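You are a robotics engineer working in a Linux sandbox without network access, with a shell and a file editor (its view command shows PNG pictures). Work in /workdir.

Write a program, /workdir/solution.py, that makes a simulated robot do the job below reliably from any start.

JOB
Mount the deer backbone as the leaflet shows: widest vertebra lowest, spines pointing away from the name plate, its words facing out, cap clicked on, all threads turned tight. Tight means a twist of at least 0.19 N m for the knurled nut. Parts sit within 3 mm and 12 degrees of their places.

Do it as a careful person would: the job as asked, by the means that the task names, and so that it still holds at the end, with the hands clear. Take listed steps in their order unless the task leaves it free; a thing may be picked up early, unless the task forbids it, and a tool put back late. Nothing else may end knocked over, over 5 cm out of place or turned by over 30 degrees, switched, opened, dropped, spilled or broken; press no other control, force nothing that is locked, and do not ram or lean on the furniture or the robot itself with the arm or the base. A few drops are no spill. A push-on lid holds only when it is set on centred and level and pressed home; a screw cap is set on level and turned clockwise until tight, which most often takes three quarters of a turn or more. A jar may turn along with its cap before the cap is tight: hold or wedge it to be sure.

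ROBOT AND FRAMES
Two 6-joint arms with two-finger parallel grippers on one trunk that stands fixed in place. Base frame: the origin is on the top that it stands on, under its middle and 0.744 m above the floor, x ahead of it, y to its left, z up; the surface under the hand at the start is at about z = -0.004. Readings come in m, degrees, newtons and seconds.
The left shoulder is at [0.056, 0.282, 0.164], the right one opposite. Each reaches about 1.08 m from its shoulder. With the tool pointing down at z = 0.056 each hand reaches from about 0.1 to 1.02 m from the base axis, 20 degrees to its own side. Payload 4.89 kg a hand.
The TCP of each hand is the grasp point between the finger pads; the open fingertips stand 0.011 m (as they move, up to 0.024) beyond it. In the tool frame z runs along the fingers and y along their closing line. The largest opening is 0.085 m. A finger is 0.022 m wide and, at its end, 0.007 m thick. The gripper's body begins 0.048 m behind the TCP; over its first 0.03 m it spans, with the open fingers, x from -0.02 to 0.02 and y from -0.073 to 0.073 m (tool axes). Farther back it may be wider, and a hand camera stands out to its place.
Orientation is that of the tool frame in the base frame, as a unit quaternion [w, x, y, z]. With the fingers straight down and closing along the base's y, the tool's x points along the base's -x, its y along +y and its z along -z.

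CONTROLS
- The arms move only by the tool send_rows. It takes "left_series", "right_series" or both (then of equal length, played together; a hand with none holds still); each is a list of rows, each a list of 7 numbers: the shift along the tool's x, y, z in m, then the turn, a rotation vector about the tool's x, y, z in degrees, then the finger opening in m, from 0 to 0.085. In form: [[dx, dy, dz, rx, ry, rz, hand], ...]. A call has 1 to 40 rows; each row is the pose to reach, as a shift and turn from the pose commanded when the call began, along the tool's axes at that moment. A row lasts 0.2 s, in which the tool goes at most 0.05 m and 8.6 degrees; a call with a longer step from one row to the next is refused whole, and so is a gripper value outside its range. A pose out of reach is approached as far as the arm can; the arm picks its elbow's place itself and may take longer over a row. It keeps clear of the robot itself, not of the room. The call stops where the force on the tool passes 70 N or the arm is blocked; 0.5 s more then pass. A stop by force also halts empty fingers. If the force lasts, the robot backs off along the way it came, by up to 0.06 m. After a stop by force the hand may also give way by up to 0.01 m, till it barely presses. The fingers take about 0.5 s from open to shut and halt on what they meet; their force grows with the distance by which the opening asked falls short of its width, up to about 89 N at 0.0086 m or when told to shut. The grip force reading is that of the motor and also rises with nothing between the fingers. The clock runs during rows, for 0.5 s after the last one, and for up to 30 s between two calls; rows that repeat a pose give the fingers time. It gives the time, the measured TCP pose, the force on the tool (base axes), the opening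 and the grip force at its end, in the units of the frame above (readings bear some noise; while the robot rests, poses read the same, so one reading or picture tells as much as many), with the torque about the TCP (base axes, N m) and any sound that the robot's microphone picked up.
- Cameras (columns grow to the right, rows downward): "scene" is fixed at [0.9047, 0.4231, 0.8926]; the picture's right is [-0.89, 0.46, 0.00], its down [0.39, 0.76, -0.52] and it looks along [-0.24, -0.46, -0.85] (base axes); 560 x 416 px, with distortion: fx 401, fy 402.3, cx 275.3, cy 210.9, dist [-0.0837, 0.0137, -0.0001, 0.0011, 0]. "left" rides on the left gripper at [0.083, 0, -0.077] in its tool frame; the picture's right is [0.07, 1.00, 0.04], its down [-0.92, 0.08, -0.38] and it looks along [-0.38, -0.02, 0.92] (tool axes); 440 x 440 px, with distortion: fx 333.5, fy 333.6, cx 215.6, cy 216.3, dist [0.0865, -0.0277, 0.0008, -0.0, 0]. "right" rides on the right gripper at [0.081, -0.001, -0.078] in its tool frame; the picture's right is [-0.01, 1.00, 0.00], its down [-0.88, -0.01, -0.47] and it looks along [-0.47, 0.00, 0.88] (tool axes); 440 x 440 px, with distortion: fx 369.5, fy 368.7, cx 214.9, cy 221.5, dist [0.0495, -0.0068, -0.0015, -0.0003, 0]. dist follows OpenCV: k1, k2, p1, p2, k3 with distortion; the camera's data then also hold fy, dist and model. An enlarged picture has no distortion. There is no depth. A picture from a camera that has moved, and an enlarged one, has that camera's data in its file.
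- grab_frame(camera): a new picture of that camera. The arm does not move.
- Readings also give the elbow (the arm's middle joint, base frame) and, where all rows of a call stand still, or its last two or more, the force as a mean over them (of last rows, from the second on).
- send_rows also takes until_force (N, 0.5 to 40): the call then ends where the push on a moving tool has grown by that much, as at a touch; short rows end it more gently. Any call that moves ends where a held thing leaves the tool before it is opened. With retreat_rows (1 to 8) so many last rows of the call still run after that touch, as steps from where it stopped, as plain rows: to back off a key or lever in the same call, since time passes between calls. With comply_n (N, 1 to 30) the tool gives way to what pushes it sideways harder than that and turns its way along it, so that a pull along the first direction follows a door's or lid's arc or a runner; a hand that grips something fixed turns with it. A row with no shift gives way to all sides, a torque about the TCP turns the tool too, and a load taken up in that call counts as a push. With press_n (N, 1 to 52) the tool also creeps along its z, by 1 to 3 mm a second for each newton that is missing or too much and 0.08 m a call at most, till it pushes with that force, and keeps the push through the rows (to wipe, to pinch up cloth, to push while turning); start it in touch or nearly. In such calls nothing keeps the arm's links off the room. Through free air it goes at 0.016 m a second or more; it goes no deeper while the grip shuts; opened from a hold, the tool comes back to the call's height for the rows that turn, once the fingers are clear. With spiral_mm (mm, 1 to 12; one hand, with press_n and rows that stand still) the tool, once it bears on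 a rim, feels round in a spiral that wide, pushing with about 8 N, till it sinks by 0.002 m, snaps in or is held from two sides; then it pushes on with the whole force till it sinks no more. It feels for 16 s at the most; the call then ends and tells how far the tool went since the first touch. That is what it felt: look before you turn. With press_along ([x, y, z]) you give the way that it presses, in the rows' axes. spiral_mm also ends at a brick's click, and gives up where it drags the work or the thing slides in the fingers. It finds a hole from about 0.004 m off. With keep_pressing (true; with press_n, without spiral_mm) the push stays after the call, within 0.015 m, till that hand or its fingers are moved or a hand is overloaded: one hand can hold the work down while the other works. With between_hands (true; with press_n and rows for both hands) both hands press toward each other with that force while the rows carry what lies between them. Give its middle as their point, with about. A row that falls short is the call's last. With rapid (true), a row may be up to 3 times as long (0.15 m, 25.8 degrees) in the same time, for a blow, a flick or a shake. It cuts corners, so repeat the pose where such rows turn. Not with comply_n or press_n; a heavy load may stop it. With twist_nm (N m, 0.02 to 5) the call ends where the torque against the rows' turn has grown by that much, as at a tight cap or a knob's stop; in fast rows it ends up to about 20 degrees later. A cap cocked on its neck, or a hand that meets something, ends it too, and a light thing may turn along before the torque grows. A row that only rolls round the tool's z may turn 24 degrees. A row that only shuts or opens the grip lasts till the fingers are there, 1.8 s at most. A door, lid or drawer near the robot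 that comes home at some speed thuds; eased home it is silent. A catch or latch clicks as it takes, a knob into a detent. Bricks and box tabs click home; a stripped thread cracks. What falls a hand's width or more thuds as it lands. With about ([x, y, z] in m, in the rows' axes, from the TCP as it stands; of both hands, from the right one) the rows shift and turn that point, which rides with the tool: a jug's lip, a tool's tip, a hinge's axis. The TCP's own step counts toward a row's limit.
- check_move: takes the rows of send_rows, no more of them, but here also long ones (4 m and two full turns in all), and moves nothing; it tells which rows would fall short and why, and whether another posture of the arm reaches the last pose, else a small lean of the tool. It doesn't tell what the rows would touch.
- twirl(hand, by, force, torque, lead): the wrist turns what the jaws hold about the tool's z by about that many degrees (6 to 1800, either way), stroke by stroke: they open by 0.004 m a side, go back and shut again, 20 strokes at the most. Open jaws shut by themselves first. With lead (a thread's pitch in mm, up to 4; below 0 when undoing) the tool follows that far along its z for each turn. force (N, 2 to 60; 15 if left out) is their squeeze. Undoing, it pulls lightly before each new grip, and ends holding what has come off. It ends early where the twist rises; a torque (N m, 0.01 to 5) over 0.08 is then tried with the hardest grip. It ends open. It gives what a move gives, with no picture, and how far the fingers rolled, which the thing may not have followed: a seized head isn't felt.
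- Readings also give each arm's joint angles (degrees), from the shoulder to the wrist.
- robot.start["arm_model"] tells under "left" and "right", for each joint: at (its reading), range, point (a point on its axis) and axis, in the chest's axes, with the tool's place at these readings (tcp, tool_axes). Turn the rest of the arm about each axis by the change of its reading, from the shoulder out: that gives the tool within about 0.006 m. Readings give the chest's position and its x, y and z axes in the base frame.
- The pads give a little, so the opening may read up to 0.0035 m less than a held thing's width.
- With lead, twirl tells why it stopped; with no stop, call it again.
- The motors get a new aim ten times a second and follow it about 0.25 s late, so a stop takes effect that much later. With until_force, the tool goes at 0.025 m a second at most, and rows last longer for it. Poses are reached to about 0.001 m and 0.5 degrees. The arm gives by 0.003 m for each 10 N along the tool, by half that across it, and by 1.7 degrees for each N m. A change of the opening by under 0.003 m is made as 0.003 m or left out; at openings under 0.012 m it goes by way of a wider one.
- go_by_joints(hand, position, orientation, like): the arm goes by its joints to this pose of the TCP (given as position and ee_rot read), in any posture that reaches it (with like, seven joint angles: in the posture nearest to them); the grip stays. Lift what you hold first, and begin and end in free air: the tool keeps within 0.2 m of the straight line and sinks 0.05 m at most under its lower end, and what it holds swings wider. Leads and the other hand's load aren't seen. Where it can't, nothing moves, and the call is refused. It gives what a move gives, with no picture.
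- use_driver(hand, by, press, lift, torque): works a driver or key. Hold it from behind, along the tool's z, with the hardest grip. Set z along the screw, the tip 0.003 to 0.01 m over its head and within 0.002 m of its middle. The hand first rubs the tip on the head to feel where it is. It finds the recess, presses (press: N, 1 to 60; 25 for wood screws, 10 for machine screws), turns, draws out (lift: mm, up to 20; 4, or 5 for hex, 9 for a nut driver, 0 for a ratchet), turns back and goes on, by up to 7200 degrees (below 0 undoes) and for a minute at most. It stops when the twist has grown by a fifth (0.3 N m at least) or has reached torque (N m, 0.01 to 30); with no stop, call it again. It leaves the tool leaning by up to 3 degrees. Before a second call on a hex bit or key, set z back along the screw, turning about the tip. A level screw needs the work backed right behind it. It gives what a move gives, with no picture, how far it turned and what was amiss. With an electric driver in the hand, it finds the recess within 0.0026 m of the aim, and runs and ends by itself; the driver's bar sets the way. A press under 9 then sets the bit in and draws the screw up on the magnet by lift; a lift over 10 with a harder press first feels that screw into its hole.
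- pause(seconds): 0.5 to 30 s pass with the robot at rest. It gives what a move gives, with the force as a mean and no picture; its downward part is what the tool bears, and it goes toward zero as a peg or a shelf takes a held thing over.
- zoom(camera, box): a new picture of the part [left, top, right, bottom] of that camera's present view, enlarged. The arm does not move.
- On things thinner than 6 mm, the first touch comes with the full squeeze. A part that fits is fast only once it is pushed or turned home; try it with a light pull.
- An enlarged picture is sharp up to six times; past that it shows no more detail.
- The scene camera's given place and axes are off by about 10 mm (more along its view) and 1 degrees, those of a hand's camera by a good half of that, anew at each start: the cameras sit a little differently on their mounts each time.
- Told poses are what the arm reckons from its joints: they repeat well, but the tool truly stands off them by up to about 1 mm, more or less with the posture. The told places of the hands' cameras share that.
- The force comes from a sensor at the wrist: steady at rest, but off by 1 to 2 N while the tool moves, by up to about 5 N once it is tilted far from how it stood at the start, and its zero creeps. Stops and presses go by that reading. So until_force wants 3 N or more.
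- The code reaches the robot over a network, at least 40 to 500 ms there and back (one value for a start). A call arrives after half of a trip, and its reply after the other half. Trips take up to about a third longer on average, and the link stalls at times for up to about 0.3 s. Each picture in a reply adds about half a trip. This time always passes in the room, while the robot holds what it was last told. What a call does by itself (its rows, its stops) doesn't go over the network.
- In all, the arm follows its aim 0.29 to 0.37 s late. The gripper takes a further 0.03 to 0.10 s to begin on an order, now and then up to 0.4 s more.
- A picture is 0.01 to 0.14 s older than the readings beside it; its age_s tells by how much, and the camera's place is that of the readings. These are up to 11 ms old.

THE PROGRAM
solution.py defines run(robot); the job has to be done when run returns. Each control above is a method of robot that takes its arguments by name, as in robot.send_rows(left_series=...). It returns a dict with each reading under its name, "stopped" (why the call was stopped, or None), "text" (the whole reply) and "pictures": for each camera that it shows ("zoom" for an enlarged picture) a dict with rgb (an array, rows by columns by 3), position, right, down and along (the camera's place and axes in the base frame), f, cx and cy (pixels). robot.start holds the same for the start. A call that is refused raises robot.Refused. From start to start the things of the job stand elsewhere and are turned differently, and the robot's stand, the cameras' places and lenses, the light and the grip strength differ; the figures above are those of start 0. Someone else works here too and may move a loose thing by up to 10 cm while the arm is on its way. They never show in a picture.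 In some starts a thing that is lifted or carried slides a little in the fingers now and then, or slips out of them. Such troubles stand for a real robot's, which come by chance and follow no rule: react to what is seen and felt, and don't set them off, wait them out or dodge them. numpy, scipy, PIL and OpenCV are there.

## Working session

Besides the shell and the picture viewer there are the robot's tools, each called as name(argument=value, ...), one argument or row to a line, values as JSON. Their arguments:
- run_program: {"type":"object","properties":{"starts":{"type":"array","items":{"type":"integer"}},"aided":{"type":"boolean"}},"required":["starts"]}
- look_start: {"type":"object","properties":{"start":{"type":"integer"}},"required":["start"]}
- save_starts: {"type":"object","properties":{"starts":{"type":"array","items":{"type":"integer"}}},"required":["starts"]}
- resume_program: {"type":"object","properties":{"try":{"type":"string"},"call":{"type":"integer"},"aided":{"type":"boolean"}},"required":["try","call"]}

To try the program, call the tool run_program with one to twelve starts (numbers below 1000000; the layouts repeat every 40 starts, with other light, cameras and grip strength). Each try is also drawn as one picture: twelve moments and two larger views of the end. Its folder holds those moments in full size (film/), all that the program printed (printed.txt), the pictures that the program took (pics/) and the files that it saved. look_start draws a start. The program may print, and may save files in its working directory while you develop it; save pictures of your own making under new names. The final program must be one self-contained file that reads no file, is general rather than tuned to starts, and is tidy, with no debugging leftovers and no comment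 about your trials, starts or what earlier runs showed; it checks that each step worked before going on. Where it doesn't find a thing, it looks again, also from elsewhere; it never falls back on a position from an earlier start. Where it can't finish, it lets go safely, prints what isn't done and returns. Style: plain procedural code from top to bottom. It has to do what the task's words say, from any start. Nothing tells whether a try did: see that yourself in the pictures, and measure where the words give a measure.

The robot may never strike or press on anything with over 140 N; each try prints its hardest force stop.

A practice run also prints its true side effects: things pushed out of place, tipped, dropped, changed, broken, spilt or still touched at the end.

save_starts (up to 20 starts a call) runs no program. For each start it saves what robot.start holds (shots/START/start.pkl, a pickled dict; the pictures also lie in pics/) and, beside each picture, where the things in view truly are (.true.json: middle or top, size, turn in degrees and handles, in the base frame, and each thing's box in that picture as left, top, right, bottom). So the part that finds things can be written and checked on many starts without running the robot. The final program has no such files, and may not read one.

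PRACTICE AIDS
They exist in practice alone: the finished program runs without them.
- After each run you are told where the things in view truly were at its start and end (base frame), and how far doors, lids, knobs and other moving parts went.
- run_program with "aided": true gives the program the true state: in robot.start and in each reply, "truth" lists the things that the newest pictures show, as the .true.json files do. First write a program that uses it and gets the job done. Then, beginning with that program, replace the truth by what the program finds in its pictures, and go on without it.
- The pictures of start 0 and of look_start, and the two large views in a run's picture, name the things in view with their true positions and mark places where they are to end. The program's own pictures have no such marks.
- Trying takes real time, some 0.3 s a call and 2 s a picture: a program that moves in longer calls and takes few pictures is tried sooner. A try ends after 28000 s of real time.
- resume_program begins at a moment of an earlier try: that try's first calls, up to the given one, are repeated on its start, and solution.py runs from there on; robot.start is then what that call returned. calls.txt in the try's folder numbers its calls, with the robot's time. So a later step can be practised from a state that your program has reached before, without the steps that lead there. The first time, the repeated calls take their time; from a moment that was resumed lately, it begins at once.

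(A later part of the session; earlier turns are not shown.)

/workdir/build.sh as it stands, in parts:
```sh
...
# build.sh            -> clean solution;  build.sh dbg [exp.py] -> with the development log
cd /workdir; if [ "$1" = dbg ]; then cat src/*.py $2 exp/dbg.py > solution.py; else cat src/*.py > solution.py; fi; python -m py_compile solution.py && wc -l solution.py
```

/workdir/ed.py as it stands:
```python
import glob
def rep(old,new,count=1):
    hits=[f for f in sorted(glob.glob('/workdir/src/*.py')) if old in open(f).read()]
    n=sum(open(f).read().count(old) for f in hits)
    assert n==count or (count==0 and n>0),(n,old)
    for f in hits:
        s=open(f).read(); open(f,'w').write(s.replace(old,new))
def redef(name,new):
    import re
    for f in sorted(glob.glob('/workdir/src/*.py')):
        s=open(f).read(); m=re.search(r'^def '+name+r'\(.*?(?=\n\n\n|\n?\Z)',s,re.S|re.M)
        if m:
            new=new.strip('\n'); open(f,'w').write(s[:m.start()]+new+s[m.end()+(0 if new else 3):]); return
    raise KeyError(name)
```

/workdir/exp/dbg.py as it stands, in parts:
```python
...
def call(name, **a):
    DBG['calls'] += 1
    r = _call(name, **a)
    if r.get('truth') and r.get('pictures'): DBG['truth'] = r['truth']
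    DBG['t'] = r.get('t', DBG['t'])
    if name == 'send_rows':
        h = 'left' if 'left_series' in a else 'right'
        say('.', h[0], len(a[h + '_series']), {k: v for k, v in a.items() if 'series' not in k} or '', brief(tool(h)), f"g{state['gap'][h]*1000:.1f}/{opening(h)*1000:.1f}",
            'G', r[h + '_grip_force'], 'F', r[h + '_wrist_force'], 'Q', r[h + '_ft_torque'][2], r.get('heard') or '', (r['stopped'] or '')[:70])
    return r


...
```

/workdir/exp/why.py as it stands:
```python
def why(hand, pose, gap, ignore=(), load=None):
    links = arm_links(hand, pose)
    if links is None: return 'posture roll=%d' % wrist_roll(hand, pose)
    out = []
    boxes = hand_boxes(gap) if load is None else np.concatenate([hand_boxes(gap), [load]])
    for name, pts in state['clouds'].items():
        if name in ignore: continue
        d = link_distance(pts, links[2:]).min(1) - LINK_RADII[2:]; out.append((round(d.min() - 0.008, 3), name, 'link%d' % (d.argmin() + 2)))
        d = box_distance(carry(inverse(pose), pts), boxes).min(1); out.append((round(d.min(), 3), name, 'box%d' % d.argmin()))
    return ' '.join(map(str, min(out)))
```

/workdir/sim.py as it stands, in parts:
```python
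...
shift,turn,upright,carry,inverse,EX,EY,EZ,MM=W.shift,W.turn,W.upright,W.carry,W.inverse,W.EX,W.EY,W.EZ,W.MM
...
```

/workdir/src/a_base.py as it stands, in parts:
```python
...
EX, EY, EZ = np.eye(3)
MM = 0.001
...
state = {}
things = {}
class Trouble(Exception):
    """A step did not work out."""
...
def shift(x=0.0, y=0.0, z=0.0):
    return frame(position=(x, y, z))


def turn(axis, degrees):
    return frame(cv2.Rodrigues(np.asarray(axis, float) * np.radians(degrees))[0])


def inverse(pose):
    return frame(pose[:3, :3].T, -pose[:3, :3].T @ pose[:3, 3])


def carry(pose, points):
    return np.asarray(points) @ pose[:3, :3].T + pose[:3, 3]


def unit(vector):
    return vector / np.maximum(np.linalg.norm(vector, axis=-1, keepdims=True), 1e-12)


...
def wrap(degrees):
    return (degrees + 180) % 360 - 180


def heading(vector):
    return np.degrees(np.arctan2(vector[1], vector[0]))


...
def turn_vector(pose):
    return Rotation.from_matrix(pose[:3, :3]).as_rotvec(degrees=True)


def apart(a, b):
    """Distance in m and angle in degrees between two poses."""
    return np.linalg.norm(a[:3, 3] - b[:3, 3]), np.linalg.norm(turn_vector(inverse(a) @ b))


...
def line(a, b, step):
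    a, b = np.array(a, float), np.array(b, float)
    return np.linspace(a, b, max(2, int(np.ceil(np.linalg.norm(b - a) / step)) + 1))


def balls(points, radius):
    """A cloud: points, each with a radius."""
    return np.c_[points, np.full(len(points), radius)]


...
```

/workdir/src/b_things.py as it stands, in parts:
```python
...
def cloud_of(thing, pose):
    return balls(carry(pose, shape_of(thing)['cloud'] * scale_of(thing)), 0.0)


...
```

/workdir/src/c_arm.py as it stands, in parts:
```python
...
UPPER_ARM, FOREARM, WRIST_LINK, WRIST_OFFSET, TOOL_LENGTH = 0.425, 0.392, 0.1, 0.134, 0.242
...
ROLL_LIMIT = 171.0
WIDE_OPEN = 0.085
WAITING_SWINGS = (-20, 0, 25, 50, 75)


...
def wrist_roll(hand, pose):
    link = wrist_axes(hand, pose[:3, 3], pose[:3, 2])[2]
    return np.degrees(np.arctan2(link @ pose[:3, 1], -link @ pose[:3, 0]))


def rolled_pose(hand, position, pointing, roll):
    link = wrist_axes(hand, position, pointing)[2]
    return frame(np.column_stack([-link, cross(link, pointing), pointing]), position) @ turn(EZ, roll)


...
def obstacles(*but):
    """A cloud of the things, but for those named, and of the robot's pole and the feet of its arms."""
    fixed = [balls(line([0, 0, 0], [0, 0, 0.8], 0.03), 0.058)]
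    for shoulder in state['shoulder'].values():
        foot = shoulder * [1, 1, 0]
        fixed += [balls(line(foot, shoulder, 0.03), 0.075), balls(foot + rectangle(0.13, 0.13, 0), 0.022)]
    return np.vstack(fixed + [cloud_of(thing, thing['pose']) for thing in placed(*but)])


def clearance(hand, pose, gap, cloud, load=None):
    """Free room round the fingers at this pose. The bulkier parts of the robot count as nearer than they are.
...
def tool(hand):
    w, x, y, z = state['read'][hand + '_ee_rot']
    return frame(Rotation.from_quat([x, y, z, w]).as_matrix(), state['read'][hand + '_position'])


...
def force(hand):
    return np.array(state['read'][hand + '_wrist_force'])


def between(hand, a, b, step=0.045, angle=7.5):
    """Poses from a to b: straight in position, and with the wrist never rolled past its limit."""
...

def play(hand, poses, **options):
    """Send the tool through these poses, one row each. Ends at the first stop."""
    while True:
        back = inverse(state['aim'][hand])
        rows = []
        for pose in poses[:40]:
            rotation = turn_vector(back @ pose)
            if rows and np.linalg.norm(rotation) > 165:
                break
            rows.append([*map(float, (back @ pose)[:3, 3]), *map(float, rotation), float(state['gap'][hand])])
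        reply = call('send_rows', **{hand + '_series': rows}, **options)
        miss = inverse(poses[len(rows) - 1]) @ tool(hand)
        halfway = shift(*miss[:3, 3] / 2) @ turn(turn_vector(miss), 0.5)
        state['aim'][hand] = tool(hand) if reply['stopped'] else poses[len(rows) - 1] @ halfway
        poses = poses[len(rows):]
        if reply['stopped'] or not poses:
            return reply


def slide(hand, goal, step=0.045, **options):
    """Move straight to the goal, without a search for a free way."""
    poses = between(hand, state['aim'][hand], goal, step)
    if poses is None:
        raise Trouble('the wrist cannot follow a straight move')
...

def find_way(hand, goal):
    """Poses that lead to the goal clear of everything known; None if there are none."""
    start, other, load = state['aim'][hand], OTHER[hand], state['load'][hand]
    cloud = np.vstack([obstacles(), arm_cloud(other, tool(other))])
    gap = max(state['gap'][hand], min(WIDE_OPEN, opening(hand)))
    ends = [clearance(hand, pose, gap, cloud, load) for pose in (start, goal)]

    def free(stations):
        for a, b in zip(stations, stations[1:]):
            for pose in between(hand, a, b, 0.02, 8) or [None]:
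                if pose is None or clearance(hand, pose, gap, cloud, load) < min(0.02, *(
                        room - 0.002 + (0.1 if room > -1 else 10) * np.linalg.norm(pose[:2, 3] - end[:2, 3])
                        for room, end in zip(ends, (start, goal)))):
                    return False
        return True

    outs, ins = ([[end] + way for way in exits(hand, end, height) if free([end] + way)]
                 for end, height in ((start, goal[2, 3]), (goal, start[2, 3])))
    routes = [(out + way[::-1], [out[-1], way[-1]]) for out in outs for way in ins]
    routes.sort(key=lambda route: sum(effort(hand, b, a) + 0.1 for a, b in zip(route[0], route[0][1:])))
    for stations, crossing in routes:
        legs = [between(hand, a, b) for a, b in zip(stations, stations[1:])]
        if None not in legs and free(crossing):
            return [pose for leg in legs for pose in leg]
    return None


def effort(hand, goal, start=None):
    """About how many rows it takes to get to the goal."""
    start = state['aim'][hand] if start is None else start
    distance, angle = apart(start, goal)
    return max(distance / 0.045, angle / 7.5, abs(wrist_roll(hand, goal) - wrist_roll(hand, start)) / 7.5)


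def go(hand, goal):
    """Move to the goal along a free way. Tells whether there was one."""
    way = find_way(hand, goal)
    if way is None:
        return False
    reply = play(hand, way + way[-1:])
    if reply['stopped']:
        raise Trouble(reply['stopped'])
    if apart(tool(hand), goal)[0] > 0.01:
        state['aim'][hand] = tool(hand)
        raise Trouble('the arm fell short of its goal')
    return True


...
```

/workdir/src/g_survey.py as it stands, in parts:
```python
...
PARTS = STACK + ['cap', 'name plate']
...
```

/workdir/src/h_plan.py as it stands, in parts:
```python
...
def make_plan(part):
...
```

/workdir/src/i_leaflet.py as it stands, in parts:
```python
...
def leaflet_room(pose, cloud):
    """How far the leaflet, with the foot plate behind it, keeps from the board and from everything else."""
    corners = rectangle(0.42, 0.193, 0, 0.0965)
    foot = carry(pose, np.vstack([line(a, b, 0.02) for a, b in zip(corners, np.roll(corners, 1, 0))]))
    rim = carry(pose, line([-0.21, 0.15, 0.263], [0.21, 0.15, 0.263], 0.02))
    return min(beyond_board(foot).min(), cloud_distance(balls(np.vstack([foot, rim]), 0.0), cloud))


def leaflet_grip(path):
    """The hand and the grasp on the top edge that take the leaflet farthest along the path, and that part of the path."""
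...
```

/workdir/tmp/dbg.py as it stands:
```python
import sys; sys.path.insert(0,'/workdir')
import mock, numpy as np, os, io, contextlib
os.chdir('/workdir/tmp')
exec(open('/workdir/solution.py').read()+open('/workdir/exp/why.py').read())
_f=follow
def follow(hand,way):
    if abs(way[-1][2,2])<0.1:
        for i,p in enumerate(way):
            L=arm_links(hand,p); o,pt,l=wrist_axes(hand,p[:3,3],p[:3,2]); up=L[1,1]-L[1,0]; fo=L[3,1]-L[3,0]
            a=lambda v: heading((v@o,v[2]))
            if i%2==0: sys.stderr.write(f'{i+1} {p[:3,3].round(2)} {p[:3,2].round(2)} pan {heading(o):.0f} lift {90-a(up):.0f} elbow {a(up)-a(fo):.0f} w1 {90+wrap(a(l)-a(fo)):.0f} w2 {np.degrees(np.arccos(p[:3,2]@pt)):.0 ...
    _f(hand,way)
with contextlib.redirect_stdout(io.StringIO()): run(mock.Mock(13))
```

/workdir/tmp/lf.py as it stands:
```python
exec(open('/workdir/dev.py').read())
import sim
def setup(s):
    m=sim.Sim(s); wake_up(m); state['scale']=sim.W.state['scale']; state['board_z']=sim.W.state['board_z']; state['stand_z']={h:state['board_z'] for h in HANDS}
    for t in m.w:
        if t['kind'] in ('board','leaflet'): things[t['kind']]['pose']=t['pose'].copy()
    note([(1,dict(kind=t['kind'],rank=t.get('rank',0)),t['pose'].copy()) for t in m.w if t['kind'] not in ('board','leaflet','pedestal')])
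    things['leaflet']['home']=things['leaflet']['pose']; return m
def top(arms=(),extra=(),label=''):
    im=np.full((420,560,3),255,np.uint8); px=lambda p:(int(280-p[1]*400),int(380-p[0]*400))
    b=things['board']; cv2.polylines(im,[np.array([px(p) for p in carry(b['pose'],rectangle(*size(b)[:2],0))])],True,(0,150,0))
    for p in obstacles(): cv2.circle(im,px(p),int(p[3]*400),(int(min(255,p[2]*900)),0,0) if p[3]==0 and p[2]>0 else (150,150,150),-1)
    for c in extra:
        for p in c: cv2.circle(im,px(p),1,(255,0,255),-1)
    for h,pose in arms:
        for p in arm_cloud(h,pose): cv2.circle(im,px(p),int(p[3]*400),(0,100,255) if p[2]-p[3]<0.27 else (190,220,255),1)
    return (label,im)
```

run_program(
  starts=[12],
  aided=true,
)

```text
start 12: the program ran to its end; ended at 33 s after 25 calls; force stops 0; side effects: bone leaflet is still touched; picture: runs/015_start12/film.png
truly, at the start (base frame, m): slate specimen stand middle [0.381, -0.059, 0.124], turned 145.0 degrees; loin vertebra middle [0.631, -0.092, 0.016], turned -161.0 degrees; cork disc middle [0.329, 0.164, 0.013], turned -44.0 degrees; loin vertebra middle [0.625, -0.242, 0.016], turned 13.0 degrees; cork disc middle [0.288, 0.205, 0.013], turned 147.0 degrees; loin vertebra middle [0.562, -0.177, 0.015], turned 37.0 degrees; cork disc middle [0.239, 0.245, 0.013], turned 134.0 degrees; loin vertebra middle [0.501, -0.305, 0.015], turned 59.0 degrees; cork disc middle [0.287, 0.115, 0.013], turned 129.0 degrees; loin vertebra middle [0.808, -0.228, 0.014], turned -170.0 degrees; cork disc middle [0.24, 0.152, 0.013], turned 130.0 degrees; loin vertebra middle [0.489, 0.032, 0.014], turned 140.0 degrees; name plate middle [0.403, 0.1, 0.018], turned -41.0 degrees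; knurled nut middle [0.286, 0.026, 0.009], turned -91.0 degrees; acorn cap middle [0.085, 0.21, 0.001], turned 27.0 degrees; backbone leaflet middle [0.241, -0.293, 0.126], turned 134.0 degrees
truly, at the end (base frame, m): slate specimen stand middle [0.381, -0.059, 0.124], turned 145.0 degrees; loin vertebra middle [0.631, -0.092, 0.016], turned -161.0 degrees; cork disc middle [0.329, 0.164, 0.013], turned -44.0 degrees; loin vertebra middle [0.625, -0.242, 0.016], turned 13.0 degrees; cork disc middle [0.288, 0.205, 0.013], turned 147.0 degrees; loin vertebra middle [0.562, -0.177, 0.015], turned 37.0 degrees; cork disc middle [0.239, 0.245, 0.013], turned 134.0 degrees; loin vertebra middle [0.501, -0.305, 0.015], turned 59.0 degrees; cork disc middle [0.287, 0.115, 0.013], turned 129.0 degrees; loin vertebra middle [0.808, -0.228, 0.014], turned -170.0 degrees; cork disc middle [0.24, 0.152, 0.013], turned 130.0 degrees; loin vertebra middle [0.489, 0.032, 0.014], turned 140.0 degrees; name plate middle [0.403, 0.1, 0.018], turned -41.0 degrees; knurled nut middle [0.286, 0.026, 0.009], turned -91.0 degrees; acorn cap middle [0.085, 0.21, 0.001], turned 27.0 degrees
t 32.4 calls 18 views 8 cpu 1
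```

```bash
cd /workdir && tail -16 runs/015_start12/log.txt | cut -c1-400; python lv.py 015_12 2-7 p
```

```text
    7.6 c4     = overview [view0 view1] cpu 0.4
   12.8 c5   . r 20  <375.6 -510.3 464.0 y139.8 l179.8> g85.0/85.1 G 0.1 F [0.7, 0.1, -0.4] Q 0.0  
   16.3 c6   . l 14  <550.1 -0.5 499.8 y179.9 l179.7> g85.0/85.1 G 0.1 F [0.0, 0.0, 0.0] Q -0.01  
   17.6 c7   . l 8  <550.1 0.3 499.5 y178.9 l170.0> g85.0/85.1 G 0.1 F [0.2, -0.3, 0.2] Q -0.02  
   21.1 c9   . l 13  <504.8 100.3 478.3 y89.4 l154.7> g85.0/85.1 G 0.1 F [1.1, -1.4, -0.4] Q -0.1  
   25.0 c11  . l 15  <499.9 100.6 488.3 y89.8 l117.5> g85.0/85.1 G 0.1 F [0.8, -0.1, 1.1] Q 0.04  
   28.5 c13  . l 13  <400.0 0.3 483.4 y9.7 l173.6> g85.0/85.1 G 0.1 F [0.5, 0.5, 0.5] Q -0.01  
   30.5 c15  . l 6  <400.0 -0.0 491.6 y9.7 l148.0> g85.0/85.1 G 0.0 F [0.9, -0.4, -0.9] Q -0.06  
   32.4 c17  . l 5  <300.3 0.4 493.6 y0.3 l178.5> g85.0/85.1 G 0.1 F [0.6, 0.0, 0.2] Q 0.0  
   32.4 c18  0.1 left hand would fall short: row 17, 18, 19, 20, 21, 22, 23, 24, 25, 26, 27, 28, 29, 30, 31 (row 17: the arm would meet the robot's body; short by 0.011 m and 0.0 degrees; no clear posture reaches the last pose from here; it does with the tool turned by [-21.0, -21.0, 0.0] degrees about the base axes)
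   32.4 c18  0.15 left hand would fall short: row 18, 19, 20, 21, 22, 23, 24, 25, 26, 27, 28, 29, 30, 31 (row 18: the arm would meet the robot's body; short by 0.01 m and 0.0 degrees; no clear posture reaches the last pose from here; it does with the tool turned by [-21.0, -21.0, 0.0] degrees about the base axes)
   32.4 c18  0.2 left hand would fall short: row 19, 20, 21, 22, 23, 24, 25, 26, 27, 28, 29, 30, 31 (row 19: the arm would meet the robot's body; short by 0.009 m and 0.0 degrees; no clear posture reaches the last pose from here; it does with the tool turned by [-21.0, -21.0, 0.0] degrees about the base axes)
   32.4 c18  0.25 left hand would fall short: row 20, 21, 22, 23, 24, 25, 26, 27, 28, 29, 30, 31 (row 20: the arm would meet the robot's body; short by 0.007 m and 0.0 degrees; no clear posture reaches the last pose from here; it does with the tool turned by [-21.0, -21.0, 0.0] degrees about the base axes)
   32.4 c18  0.3 left hand would fall short: row 21, 22, 23, 24, 25, 26, 27, 28, 29, 30, 31 (row 21: the arm would meet the robot's body; short by 0.006 m and 0.0 degrees; no clear posture reaches the last pose from here; it does with the tool turned by [-21.0, -21.0, 0.0] degrees about the base axes)
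   32.4 c18  0.4 left hand would fall short: row 23, 24, 25, 26, 27, 28, 29, 30, 31 (row 23: the arm would meet the robot's body; short by 0.004 m and 0.0 degrees; no clear posture reaches the last pose from here)
   32.4 c18  0.5 left hand would fall short: row 26, 27, 28, 29, 30, 31 (row 26: the arm would meet the robot's body; short by 0.011 m and 0.0 degrees; no clear posture reaches the last pose from here)
```

View /workdir/tmp/m.png

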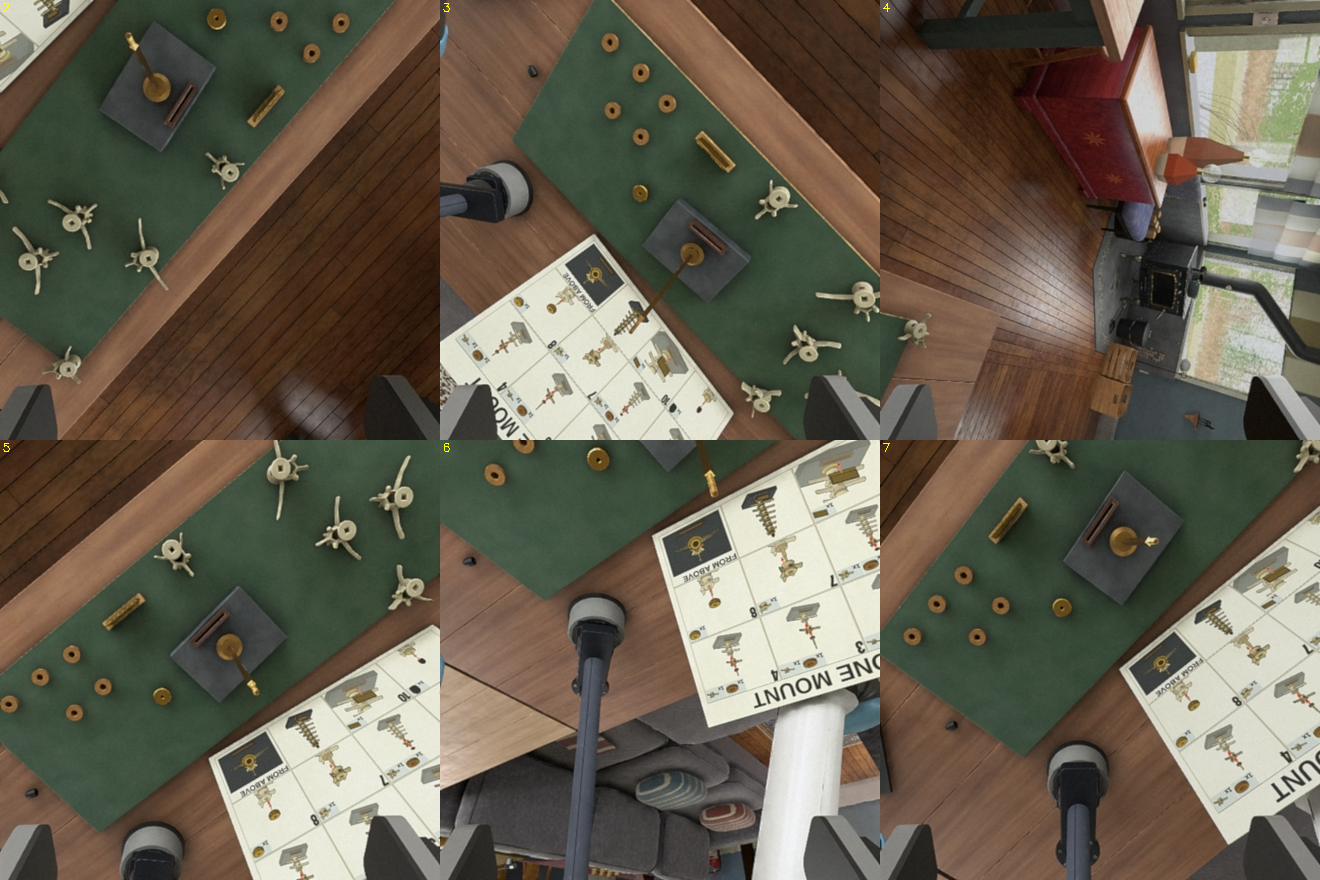

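```bash
cd /workdir && sed -n 5,9p runs/015_start12/calls.txt | cut -c1-600; grep -rhi "short" runs/*/printed.txt | cut -c1-300 | head; grep -n "halfway" -B6 -A6 old/src2/*.py | head -60
```

```text
5 12.8 s send_rows
6 16.3 s send_rows
7 17.6 s send_rows
8 17.7 s zoom
9 21.1 s send_rows
{'stopped': None, 'text': 'left hand would fall short: row 9, 10, 11, 12, 13 (row 9: joint 3 at its end (1 is at the shoulder); short by 0.011 m and 0.0 degrees; no clear posture reaches the last pose from here)', 'left hand would fall short': 'row 9, 10, 11, 12, 13 (row 9: joint 3 at its end (1 is 
old/src2/b_arm.py-167-            rotation = turn_vector(back @ pose)
old/src2/b_arm.py-168-            if rows and np.linalg.norm(rotation) > 165:
old/src2/b_arm.py-169-                break
old/src2/b_arm.py-170-            rows.append([*map(float, (back @ pose)[:3, 3]), *map(float, rotation), float(state['gap'][hand])])
old/src2/b_arm.py-171-        reply = call('send_rows', **{hand + '_series': rows}, **options)
old/src2/b_arm.py-172-        miss = inverse(poses[len(rows) - 1]) @ tool(hand)
old/src2/b_arm.py:173:        halfway = shift(*miss[:3, 3] / 2) @ turn(turn_vector(miss), 0.5)
old/src2/b_arm.py:174:        state['aim'][hand] = tool(hand) if reply['stopped'] else poses[len(rows) - 1] @ halfway
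old/src2/b_arm.py-175-        poses = poses[len(rows):]
old/src2/b_arm.py-176-        if reply['stopped'] or not poses:
old/src2/b_arm.py-177-            return reply
old/src2/b_arm.py-178-
old/src2/b_arm.py-179-
old/src2/b_arm.py-180-def slide(hand, goal, step=0.045, **options):
```

```bash
cd /workdir && python - <<'E'
from ed import *
rep('''and of the robot's pole and the feet of its arms."""
    fixed = [balls(line([0, 0, 0], [0, 0, 0.8], 0.03), 0.058)]''','''and of the robot's mast and the feet of its arms."""
    fixed = [balls(line([0, 0, 0], [0, 0, 0.06], 0.03), 0.056), balls(line([-0.005, 0, 0.1], [-0.165, 0, 0.8], 0.02), 0.025)]''')
redef('play','''
def play(hand, poses, **options):
    """Send the tool through these poses, one row each. Ends at the first stop."""
    while True:
        back = inverse(state['aim'][hand])
        rows = []
        for pose in poses[:40]:
            rotation = turn_vector(back @ pose)
            if rows and np.linalg.norm(rotation) > 165:
                break
            rows.append([*map(float, (back @ pose)[:3, 3]), *map(float, rotation), float(state['gap'][hand])])
        reply = call('send_rows', **{hand + '_series': rows}, **options)
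        goal, poses = poses[len(rows) - 1], poses[len(rows):]
        miss, (distance, angle) = inverse(goal) @ tool(hand), apart(goal, tool(hand))
        state['aim'][hand] = tool(hand)
        if reply['stopped']:
            return reply
        if distance > 0.008 + GIVE * np.linalg.norm(force(hand)) or angle > 5:
            raise Trouble('the arm fell short of its goal')
        state['aim'][hand] = goal @ shift(*miss[:3, 3] / 2) @ turn(turn_vector(miss), 0.5)
        if not poses:
            return reply
''')
rep("""    if apart(tool(hand), goal)[0] > 0.01:
        state['aim'][hand] = tool(hand)
        raise Trouble('the arm fell short of its goal')
""","")
rep("WIDE_OPEN = 0.085\n","WIDE_OPEN = 0.085\nGIVE = 0.3 * MM  # per newton\n")
rep('''def find_way(hand, goal):''','''def swept(hand, a, b):
    """Stations from a to b that lead the wrist round the shoulder instead of across it."""
    ends = [(carry(pose, -TOOL_LENGTH * EZ) - state['shoulder'][hand]) * [1, 1, 0] for pose in (a, b)]
    swing = heading(ends[1]) - heading(ends[0])
    if abs(swing) < 35:
        return [a, b]
    pointing = unit(a[:3, 2] + b[:3, 2])
    wrist = carry(turn(EZ, swing / 2), unit(ends[0])) * np.linalg.norm(ends, axis=1).mean() + state['shoulder'][hand]
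    position = np.r_[(wrist + TOOL_LENGTH * pointing)[:2], (a[2, 3] + b[2, 3]) / 2]
    midway = rolled_pose(hand, position, pointing, (wrist_roll(hand, a) + wrist_roll(hand, b)) / 2)
    return swept(hand, a, midway) + swept(hand, midway, b)[1:]


def find_way(hand, goal):''')
rep('''    routes = [(out + way[::-1], [out[-1], way[-1]]) for out in outs for way in ins]
    routes.sort(key=lambda route: sum(effort(hand, b, a) + 0.1 for a, b in zip(route[0], route[0][1:])))
    for stations, crossing in routes:
        legs = [between(hand, a, b) for a, b in zip(stations, stations[1:])]
        if None not in legs and free(crossing):
            return [pose for leg in legs for pose in leg]
    return None''','''    for out, way_in in sorted(itertools.product(outs, ins), key=lambda pair: sum(
            effort(hand, b, a) + 0.1 for a, b in itertools.pairwise(pair[0] + pair[1][::-1]))):
        crossing = swept(hand, out[-1], way_in[-1])
        if free(crossing):
            legs = [between(hand, a, b) for a, b in itertools.pairwise(out + crossing[1:-1] + way_in[::-1])]
            if all(legs):
                return [pose for leg in legs for pose in leg]
    return None''')
rep("        for a, b in zip(stations, stations[1:]):\n            for pose","        for a, b in itertools.pairwise(stations):\n            for pose")
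s=open('exp/dbg.py').read()
s=s.replace("(r['stopped'] or '')[:70])","(r['stopped'] or '')[:70],\n            {k: v for k, v in r.items() if not k.startswith(('left_', 'right_', 'chest', 'stopped')) and k not in ('t', 'text', 'pictures', 'truth', 'heard')} or '')")
open('exp/dbg.py','w').write(s)
E
python --version; OMP_NUM_THREADS=1 python tmp/t4.py
```

```text
Python 3.13.15
0 [-7] room 0.022
   goal [-0.16 -0.05] left 8 8 [0.06 0.15 0.26] [ -13.26 -136.     36.44]
   makeway True way True clear 0.009754765690042633 0.04602308527058193
1 [-24, -38] room -0.002
   the leaflet is in the way, and there is no other place for it
2 [-18, -20, -11] room 0.05
   goal [ 0.08 -0.03] left 5 5 [0.   0.15 0.26] [150.   0.   0.]
   makeway True way True clear 0.007654299324551653 0.024962578462856787
3 [-2, -6, -26] room 0.029
   goal [ 0.04 -0.03] right 3 3 [0.   0.15 0.26] [150.   0.   0.]
   makeway True way True clear 0.028160894584697407 0.040108882952517334
4 [-28, -30, -4] room 0.008
   goal [ 0.04 -0.03] right 3 3 [0.   0.15 0.26] [150.   0.   0.]
   makeway True way True clear 0.015419079504964933 0.0402940873386081
5 [] room 0.036
6 [-44, -10, -52] room -0.017
   the leaflet is in the way, and there is no other place for it
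7 [-30, -54, -47, -37, -45, -1] room 0.039
   goal [ 0.16 -0.01] right 8 8 [0.   0.15 0.26] [  0.   173.87 -46.59]
   makeway True way True clear 0.025381740715481688 0.049078307676678555
8 [-30] room 0.006
   goal [ 0.01 -0.06] right 4 4 [0.12 0.15 0.26] [148.02  -6.99 -26.1 ]
   makeway True way True clear 0.028782397934579533 0.028782397934579533
10 [-13, -3] room 0.012
   goal [ 0.2  -0.03] right 10 10 [-0.    0.15  0.26] [148.02  -6.99 -26.1 ]
   makeway True way True clear 0.029201948112741537 0.029201948112741537
11 [-7] room 0.044
   goal [0.08 0.  ] left 5 5 [0.   0.15 0.26] [150.   0.   0.]
   makeway True way True clear 0.026907474707716657 0.026907474707716657
12 [-52] room 0.008
   the leaflet is in the way, and there is no other place for it
13 [2, 6] room 0.029
   goal [-0.   -0.03] left 3 3 [0.   0.15 0.26] [148.02   6.99  26.1 ]
   makeway True way True clear 0.008890540979824196 0.05951053624633782
15 [-27, -30, -6] room 0.019
   goal [ 0.12 -0.  ] left 6 6 [0.   0.15 0.26] [150.   0.   0.]
   makeway True way True clear 0.017856600428547878 0.03048088177791155
16 [2, -35] room 0.017
   goal [-0.12 -0.03] right 3 6 [0.12 0.15 0.26] [148.02  -6.99 -26.1 ]
   makeway True way True clear 0.01694946697028015 0.028694788048342336
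18 [-54, -37, -53, -36, -18] room 0.012
   goal [ 0.12 -0.03] left 6 6 [0.   0.15 0.26] [150.   0.   0.]
   makeway True way True clear 0.010300033805574635 0.025663226671668822
19 [-32, -27] room -0.01
   goal [ 0.12 -0.03] left 6 6 [0.   0.15 0.26] [150.   0.   0.]
   makeway True way True clear 0.01758025669603548 0.05024642770958435
```

View /workdir/tmp/m.png

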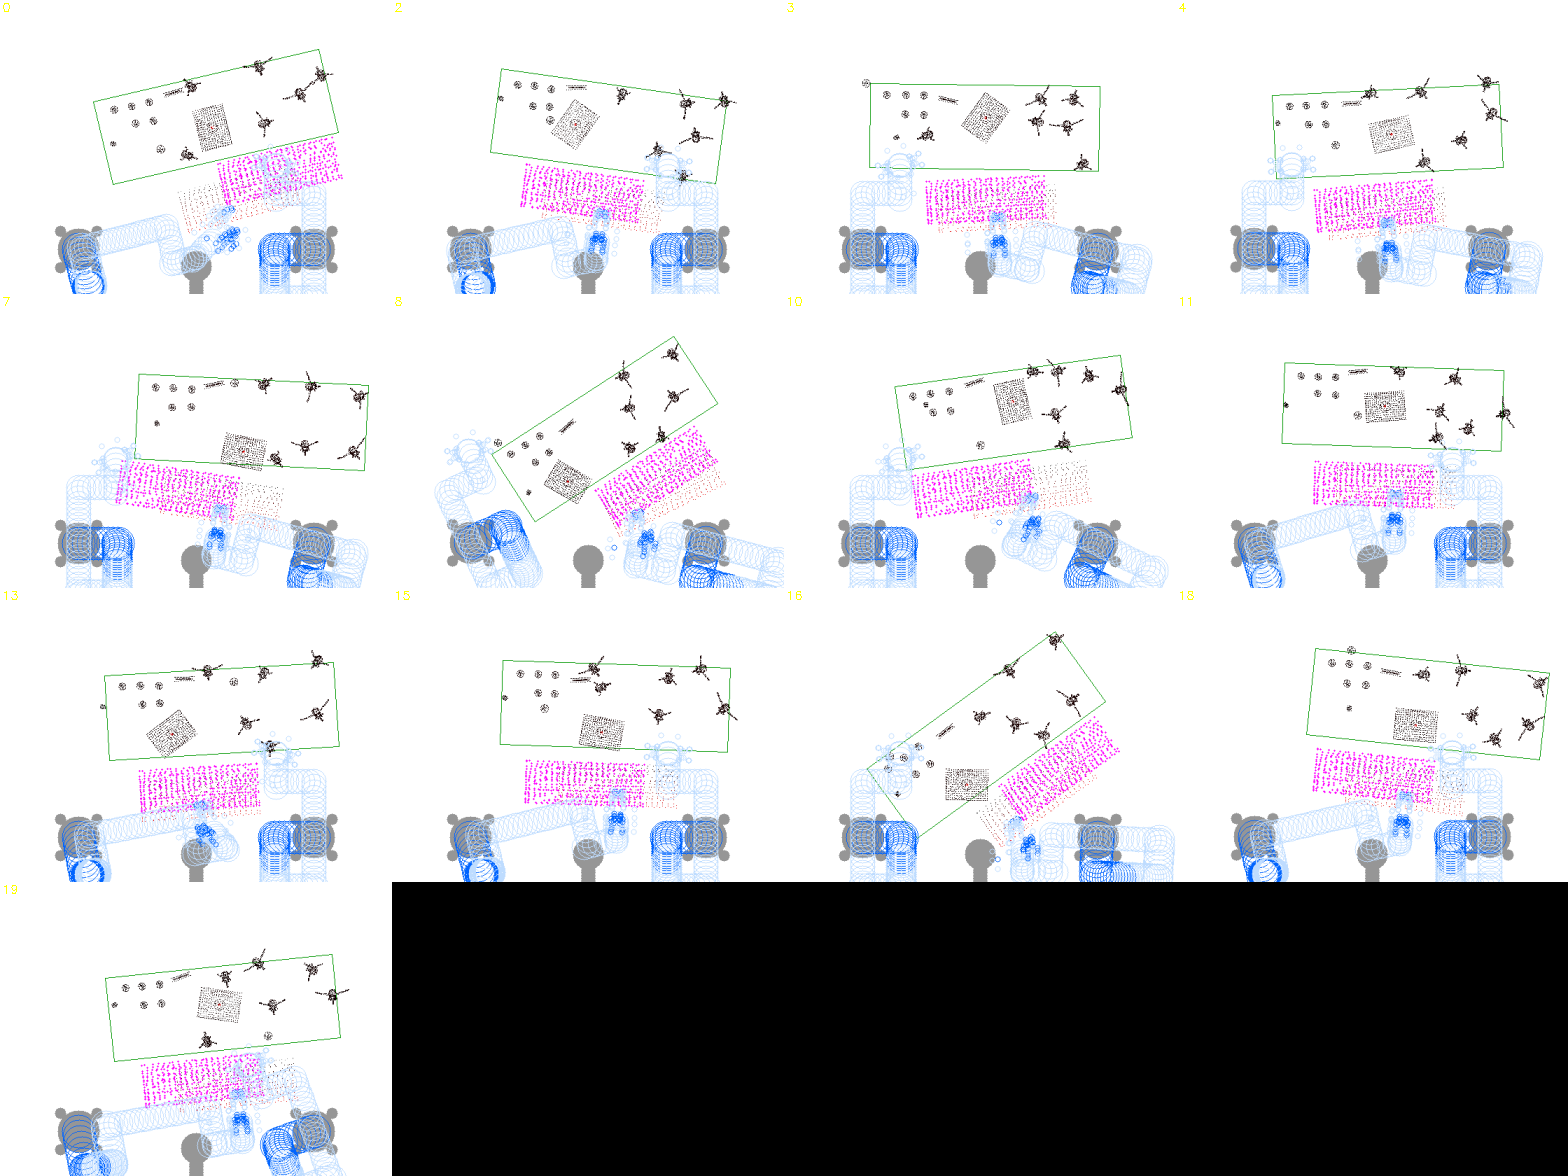

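```bash
cd /workdir && cat > tmp/t5.py <<'E'
exec(open('/workdir/tmp/lf.py').read())
for s in [1,6,12,16,8]:
    setup(s); leaflet=things['leaflet']; board=things['board']['pose']; cloud=obstacles('leaflet')
    plans=[make_plan(things[n]) for n in PARTS[:11:2]]
    yaw = heading(leaflet['home'][:3, 0]); yb=yaw + wrap(2 * (heading(board[:3, 0]) - yaw)) / 2
    print(s,'yaws',round(yaw),round(yb),'home on board',carry(inverse(board),leaflet['home'][:3,3])*100)
    for y in (-0.06,-0.04,-0.02,0,0.02):
        row=[]
        for x in np.arange(-0.52,0.17,0.04):
            pose = upright(carry(upright(leaflet['home'][:3, 3], yb), [x, y, 0]), yb); c=cloud_of(leaflet,pose)
            pen=min(clearance(p['hand'],q,0.085,c) for p in plans for q in p['poses'])+0.008
            g=leaflet_grip([pose,pose]) if y==-0.02 else [' ']
            row.append(f"{leaflet_room(pose,cloud)*1000:3.0f}/{min(99,pen*1000):<3.0f}{(g[0] or '-')[0]}")
        print(f'{y:5}',' '.join(row))
E
OMP_NUM_THREADS=1 python tmp/t5.py
```

```text
1 yaws 124 124 home on board [-3.87 21.84 -0.9 ]
-0.06   7/50     7/29     7/-2     7/-11    7/-10    7/-10    7/-11    7/-11    7/-11    7/-11    7/-11    7/-11    7/-10    7/-10  -18/-0   -45/4    -35/11   -35/25  
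-0.04  27/50    27/39    27/13    27/6     27/7     24/4     22/4     22/-4    11/-4     9/-4     9/-5     9/-4     9/-5     9/-5   -18/-5   -45/-4   -17/-4   -17/-4  
-0.02  47/50 -  47/50 -  47/29 -  47/23 -  47/22 -  26/16 -  15/6  -  15/-19-  15/-19-  13/-21-  13/-21r  13/-19r  13/-21r  13/-21r -18/-21r -45/-21r -12/-21r  -6/-21r
    0  67/50    67/50    67/46    65/40    43/36    14/34    -2/1     -2/-32   -2/-34   -2/-38   -2/-38   -2/-34   -2/-38   -2/-38  -18/-37  -45/-38  -22/-38  -22/-38 
 0.02  87/50    85/50    58/50    46/50    26/50    12/50    -8/2     -8/-36   -8/-47   -8/-55   -8/-55   -8/-49   -8/-55   -8/-55  -18/-48  -45/-55  -12/-55   -4/-55 
6 yaws 129 129 home on board [-2.  20.5 -0.9]
-0.06  -8/48    -8/33    -8/4     -8/4     -8/4     -8/4     -8/4     -8/4     -8/-8    -8/-8    -8/-8    -8/-7    -8/-8    -8/-7    -8/-7   -25/-7   -44/-8   -12/-8  
-0.04  12/48    12/33    12/7     12/6     12/5     12/5     12/5     12/-3    12/-24   12/-24   12/-24   12/-25   12/-24   12/-25   12/-25  -25/-25  -43/-24  -11/-24 
-0.02  32/48 -  32/41 -  32/25 -  32/21 -  32/20 -  32/23 -  19/22 -  -0/-7 -  -0/-39-  -0/-39-  -0/-39-  -0/-42-  -0/-39r  -0/-42r  -0/-42r -25/-42r -43/-39r  -5/-39r
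    0  52/48    52/48    52/41    52/38    52/38    39/37    13/37   -17/-6   -17/-43  -17/-45  -17/-52  -17/-52  -17/-48  -17/-52  -17/-52  -25/-51  -42/-52  -17/-52 
 0.02  72/48    72/48    72/48    61/48    43/48    23/48     2/48   -17/1     -3/-36   -3/-54   -3/-52   -3/-53   -3/-54   -3/-52   -3/-53  -25/-54  -42/-52   -7/-52 
12 yaws 134 139 home on board [-3.22 20.22 -0.9 ]
-0.06  -5/49    -5/33    -5/14    -5/11    -5/11    -5/8     -5/7     -5/8     -5/7     -5/-13   -5/-15   -5/-16   -5/-16   -5/-15   -5/-16   -5/-16   -5/-15  -42/-16 
-0.04  15/49    15/46    15/31    15/25    15/23    15/24    15/23    15/24    15/6     15/-23   15/-31   15/-31   15/-31   15/-31   15/-31   15/-31   -4/-31  -41/-31 
-0.02  35/49 -  35/49 -  23/48 -  23/42 -  23/41 -  23/41 -  23/41 -  23/42 -  23/8  -  23/-26-  23/-47-  23/-46-  23/-46-  23/-47-  23/-46r  23/-41r  -4/-47r -41/-41r
    0  55/49    55/49    38/49    38/49    38/49    38/49    38/49    38/49    29/49     4/-20    4/-52    4/-52    4/-52    4/-54    4/-52    4/-53   -4/-53  -41/-53 
 0.02  75/49    71/49    56/49    56/49    56/49    56/49    56/49    56/49    23/49   -13/-10  -13/-44  -13/-51  -13/-52  -13/-54  -13/-53  -13/-50  -13/-49  -41/-48 
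16 yaws 126 126 home on board [-2.  20.5 -0.9]
-0.06  -8/5     -8/4     -8/-11   -8/-12   -8/-14   -8/-14   -8/-13   -8/-14   -8/-14   -8/-14   -8/-14   -8/-14   -8/-14   -8/-14  -17/2    -47/4    -47/4    -47/21  
-0.04  12/21    12/21    12/5     12/3     12/2     12/2     12/3     12/-5    12/-4    12/-4    12/-5    11/-4    10/-4     9/-5   -17/-4   -47/-4   -27/-4   -27/-4  
-0.02  32/38 -  32/38 -  32/22 -  32/19 -  32/18 -  28/18 -  28/-8 -  28/-21-  28/-21-  28/-21-  28/-21r  20/-21r   9/-18r   9/-21r -17/-18r -46/-21r -13/-21l  -7/-21l
    0  52/49    52/49    52/38    52/35    50/35    32/35    17/-14   17/-37   17/-37   17/-37   17/-35   17/-37   17/-35   17/-35  -17/-35  -47/-37  -14/-37  -14/-37 
 0.02  72/49    72/49    72/49    72/49    52/49    20/49    -3/-14   -3/-51   -3/-51   -3/-51   -3/-51   -3/-51   -3/-51   -3/-51  -17/-51  -48/-51  -13/-51  -10/-51 
8 yaws 116 123 home on board [-6.4 22.7 -0.9]
-0.06  24/50    24/50    24/31    24/1     24/-8    22/-7    18/-7    18/-8    18/-7    18/-7    18/-8    18/-7    18/-7    18/-7    18/-7     9/2    -18/6    -51/18  
-0.04  44/50    44/50    44/41    44/16    44/9     37/9     37/9     37/9     37/9     37/-0    37/-0    37/-0    37/-0    37/-0    35/1     18/-0   -18/1    -51/-0  
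-0.02  64/50 -  64/50 -  64/50 -  64/32 -  64/26 -  55/26 -  55/26 -  36/26 -  27/-4 -  27/-17-  27/-17-  27/-17-  27/-17r  27/-17r  27/-16r  22/-17r -18/-16r -51/-17r
    0  84/50    84/50    84/50    84/49    84/43    74/43    54/43    21/43     7/-12    7/-35    7/-35    7/-35    7/-33    7/-35    7/-33    7/-33  -18/-33  -51/-35 
 0.02 104/50   104/50   104/50    92/50    68/50    57/50    36/50    11/50   -10/-13  -10/-49  -10/-49  -10/-49  -10/-50  -10/-49  -10/-50  -10/-50  -18/-50  -50/-49 
```

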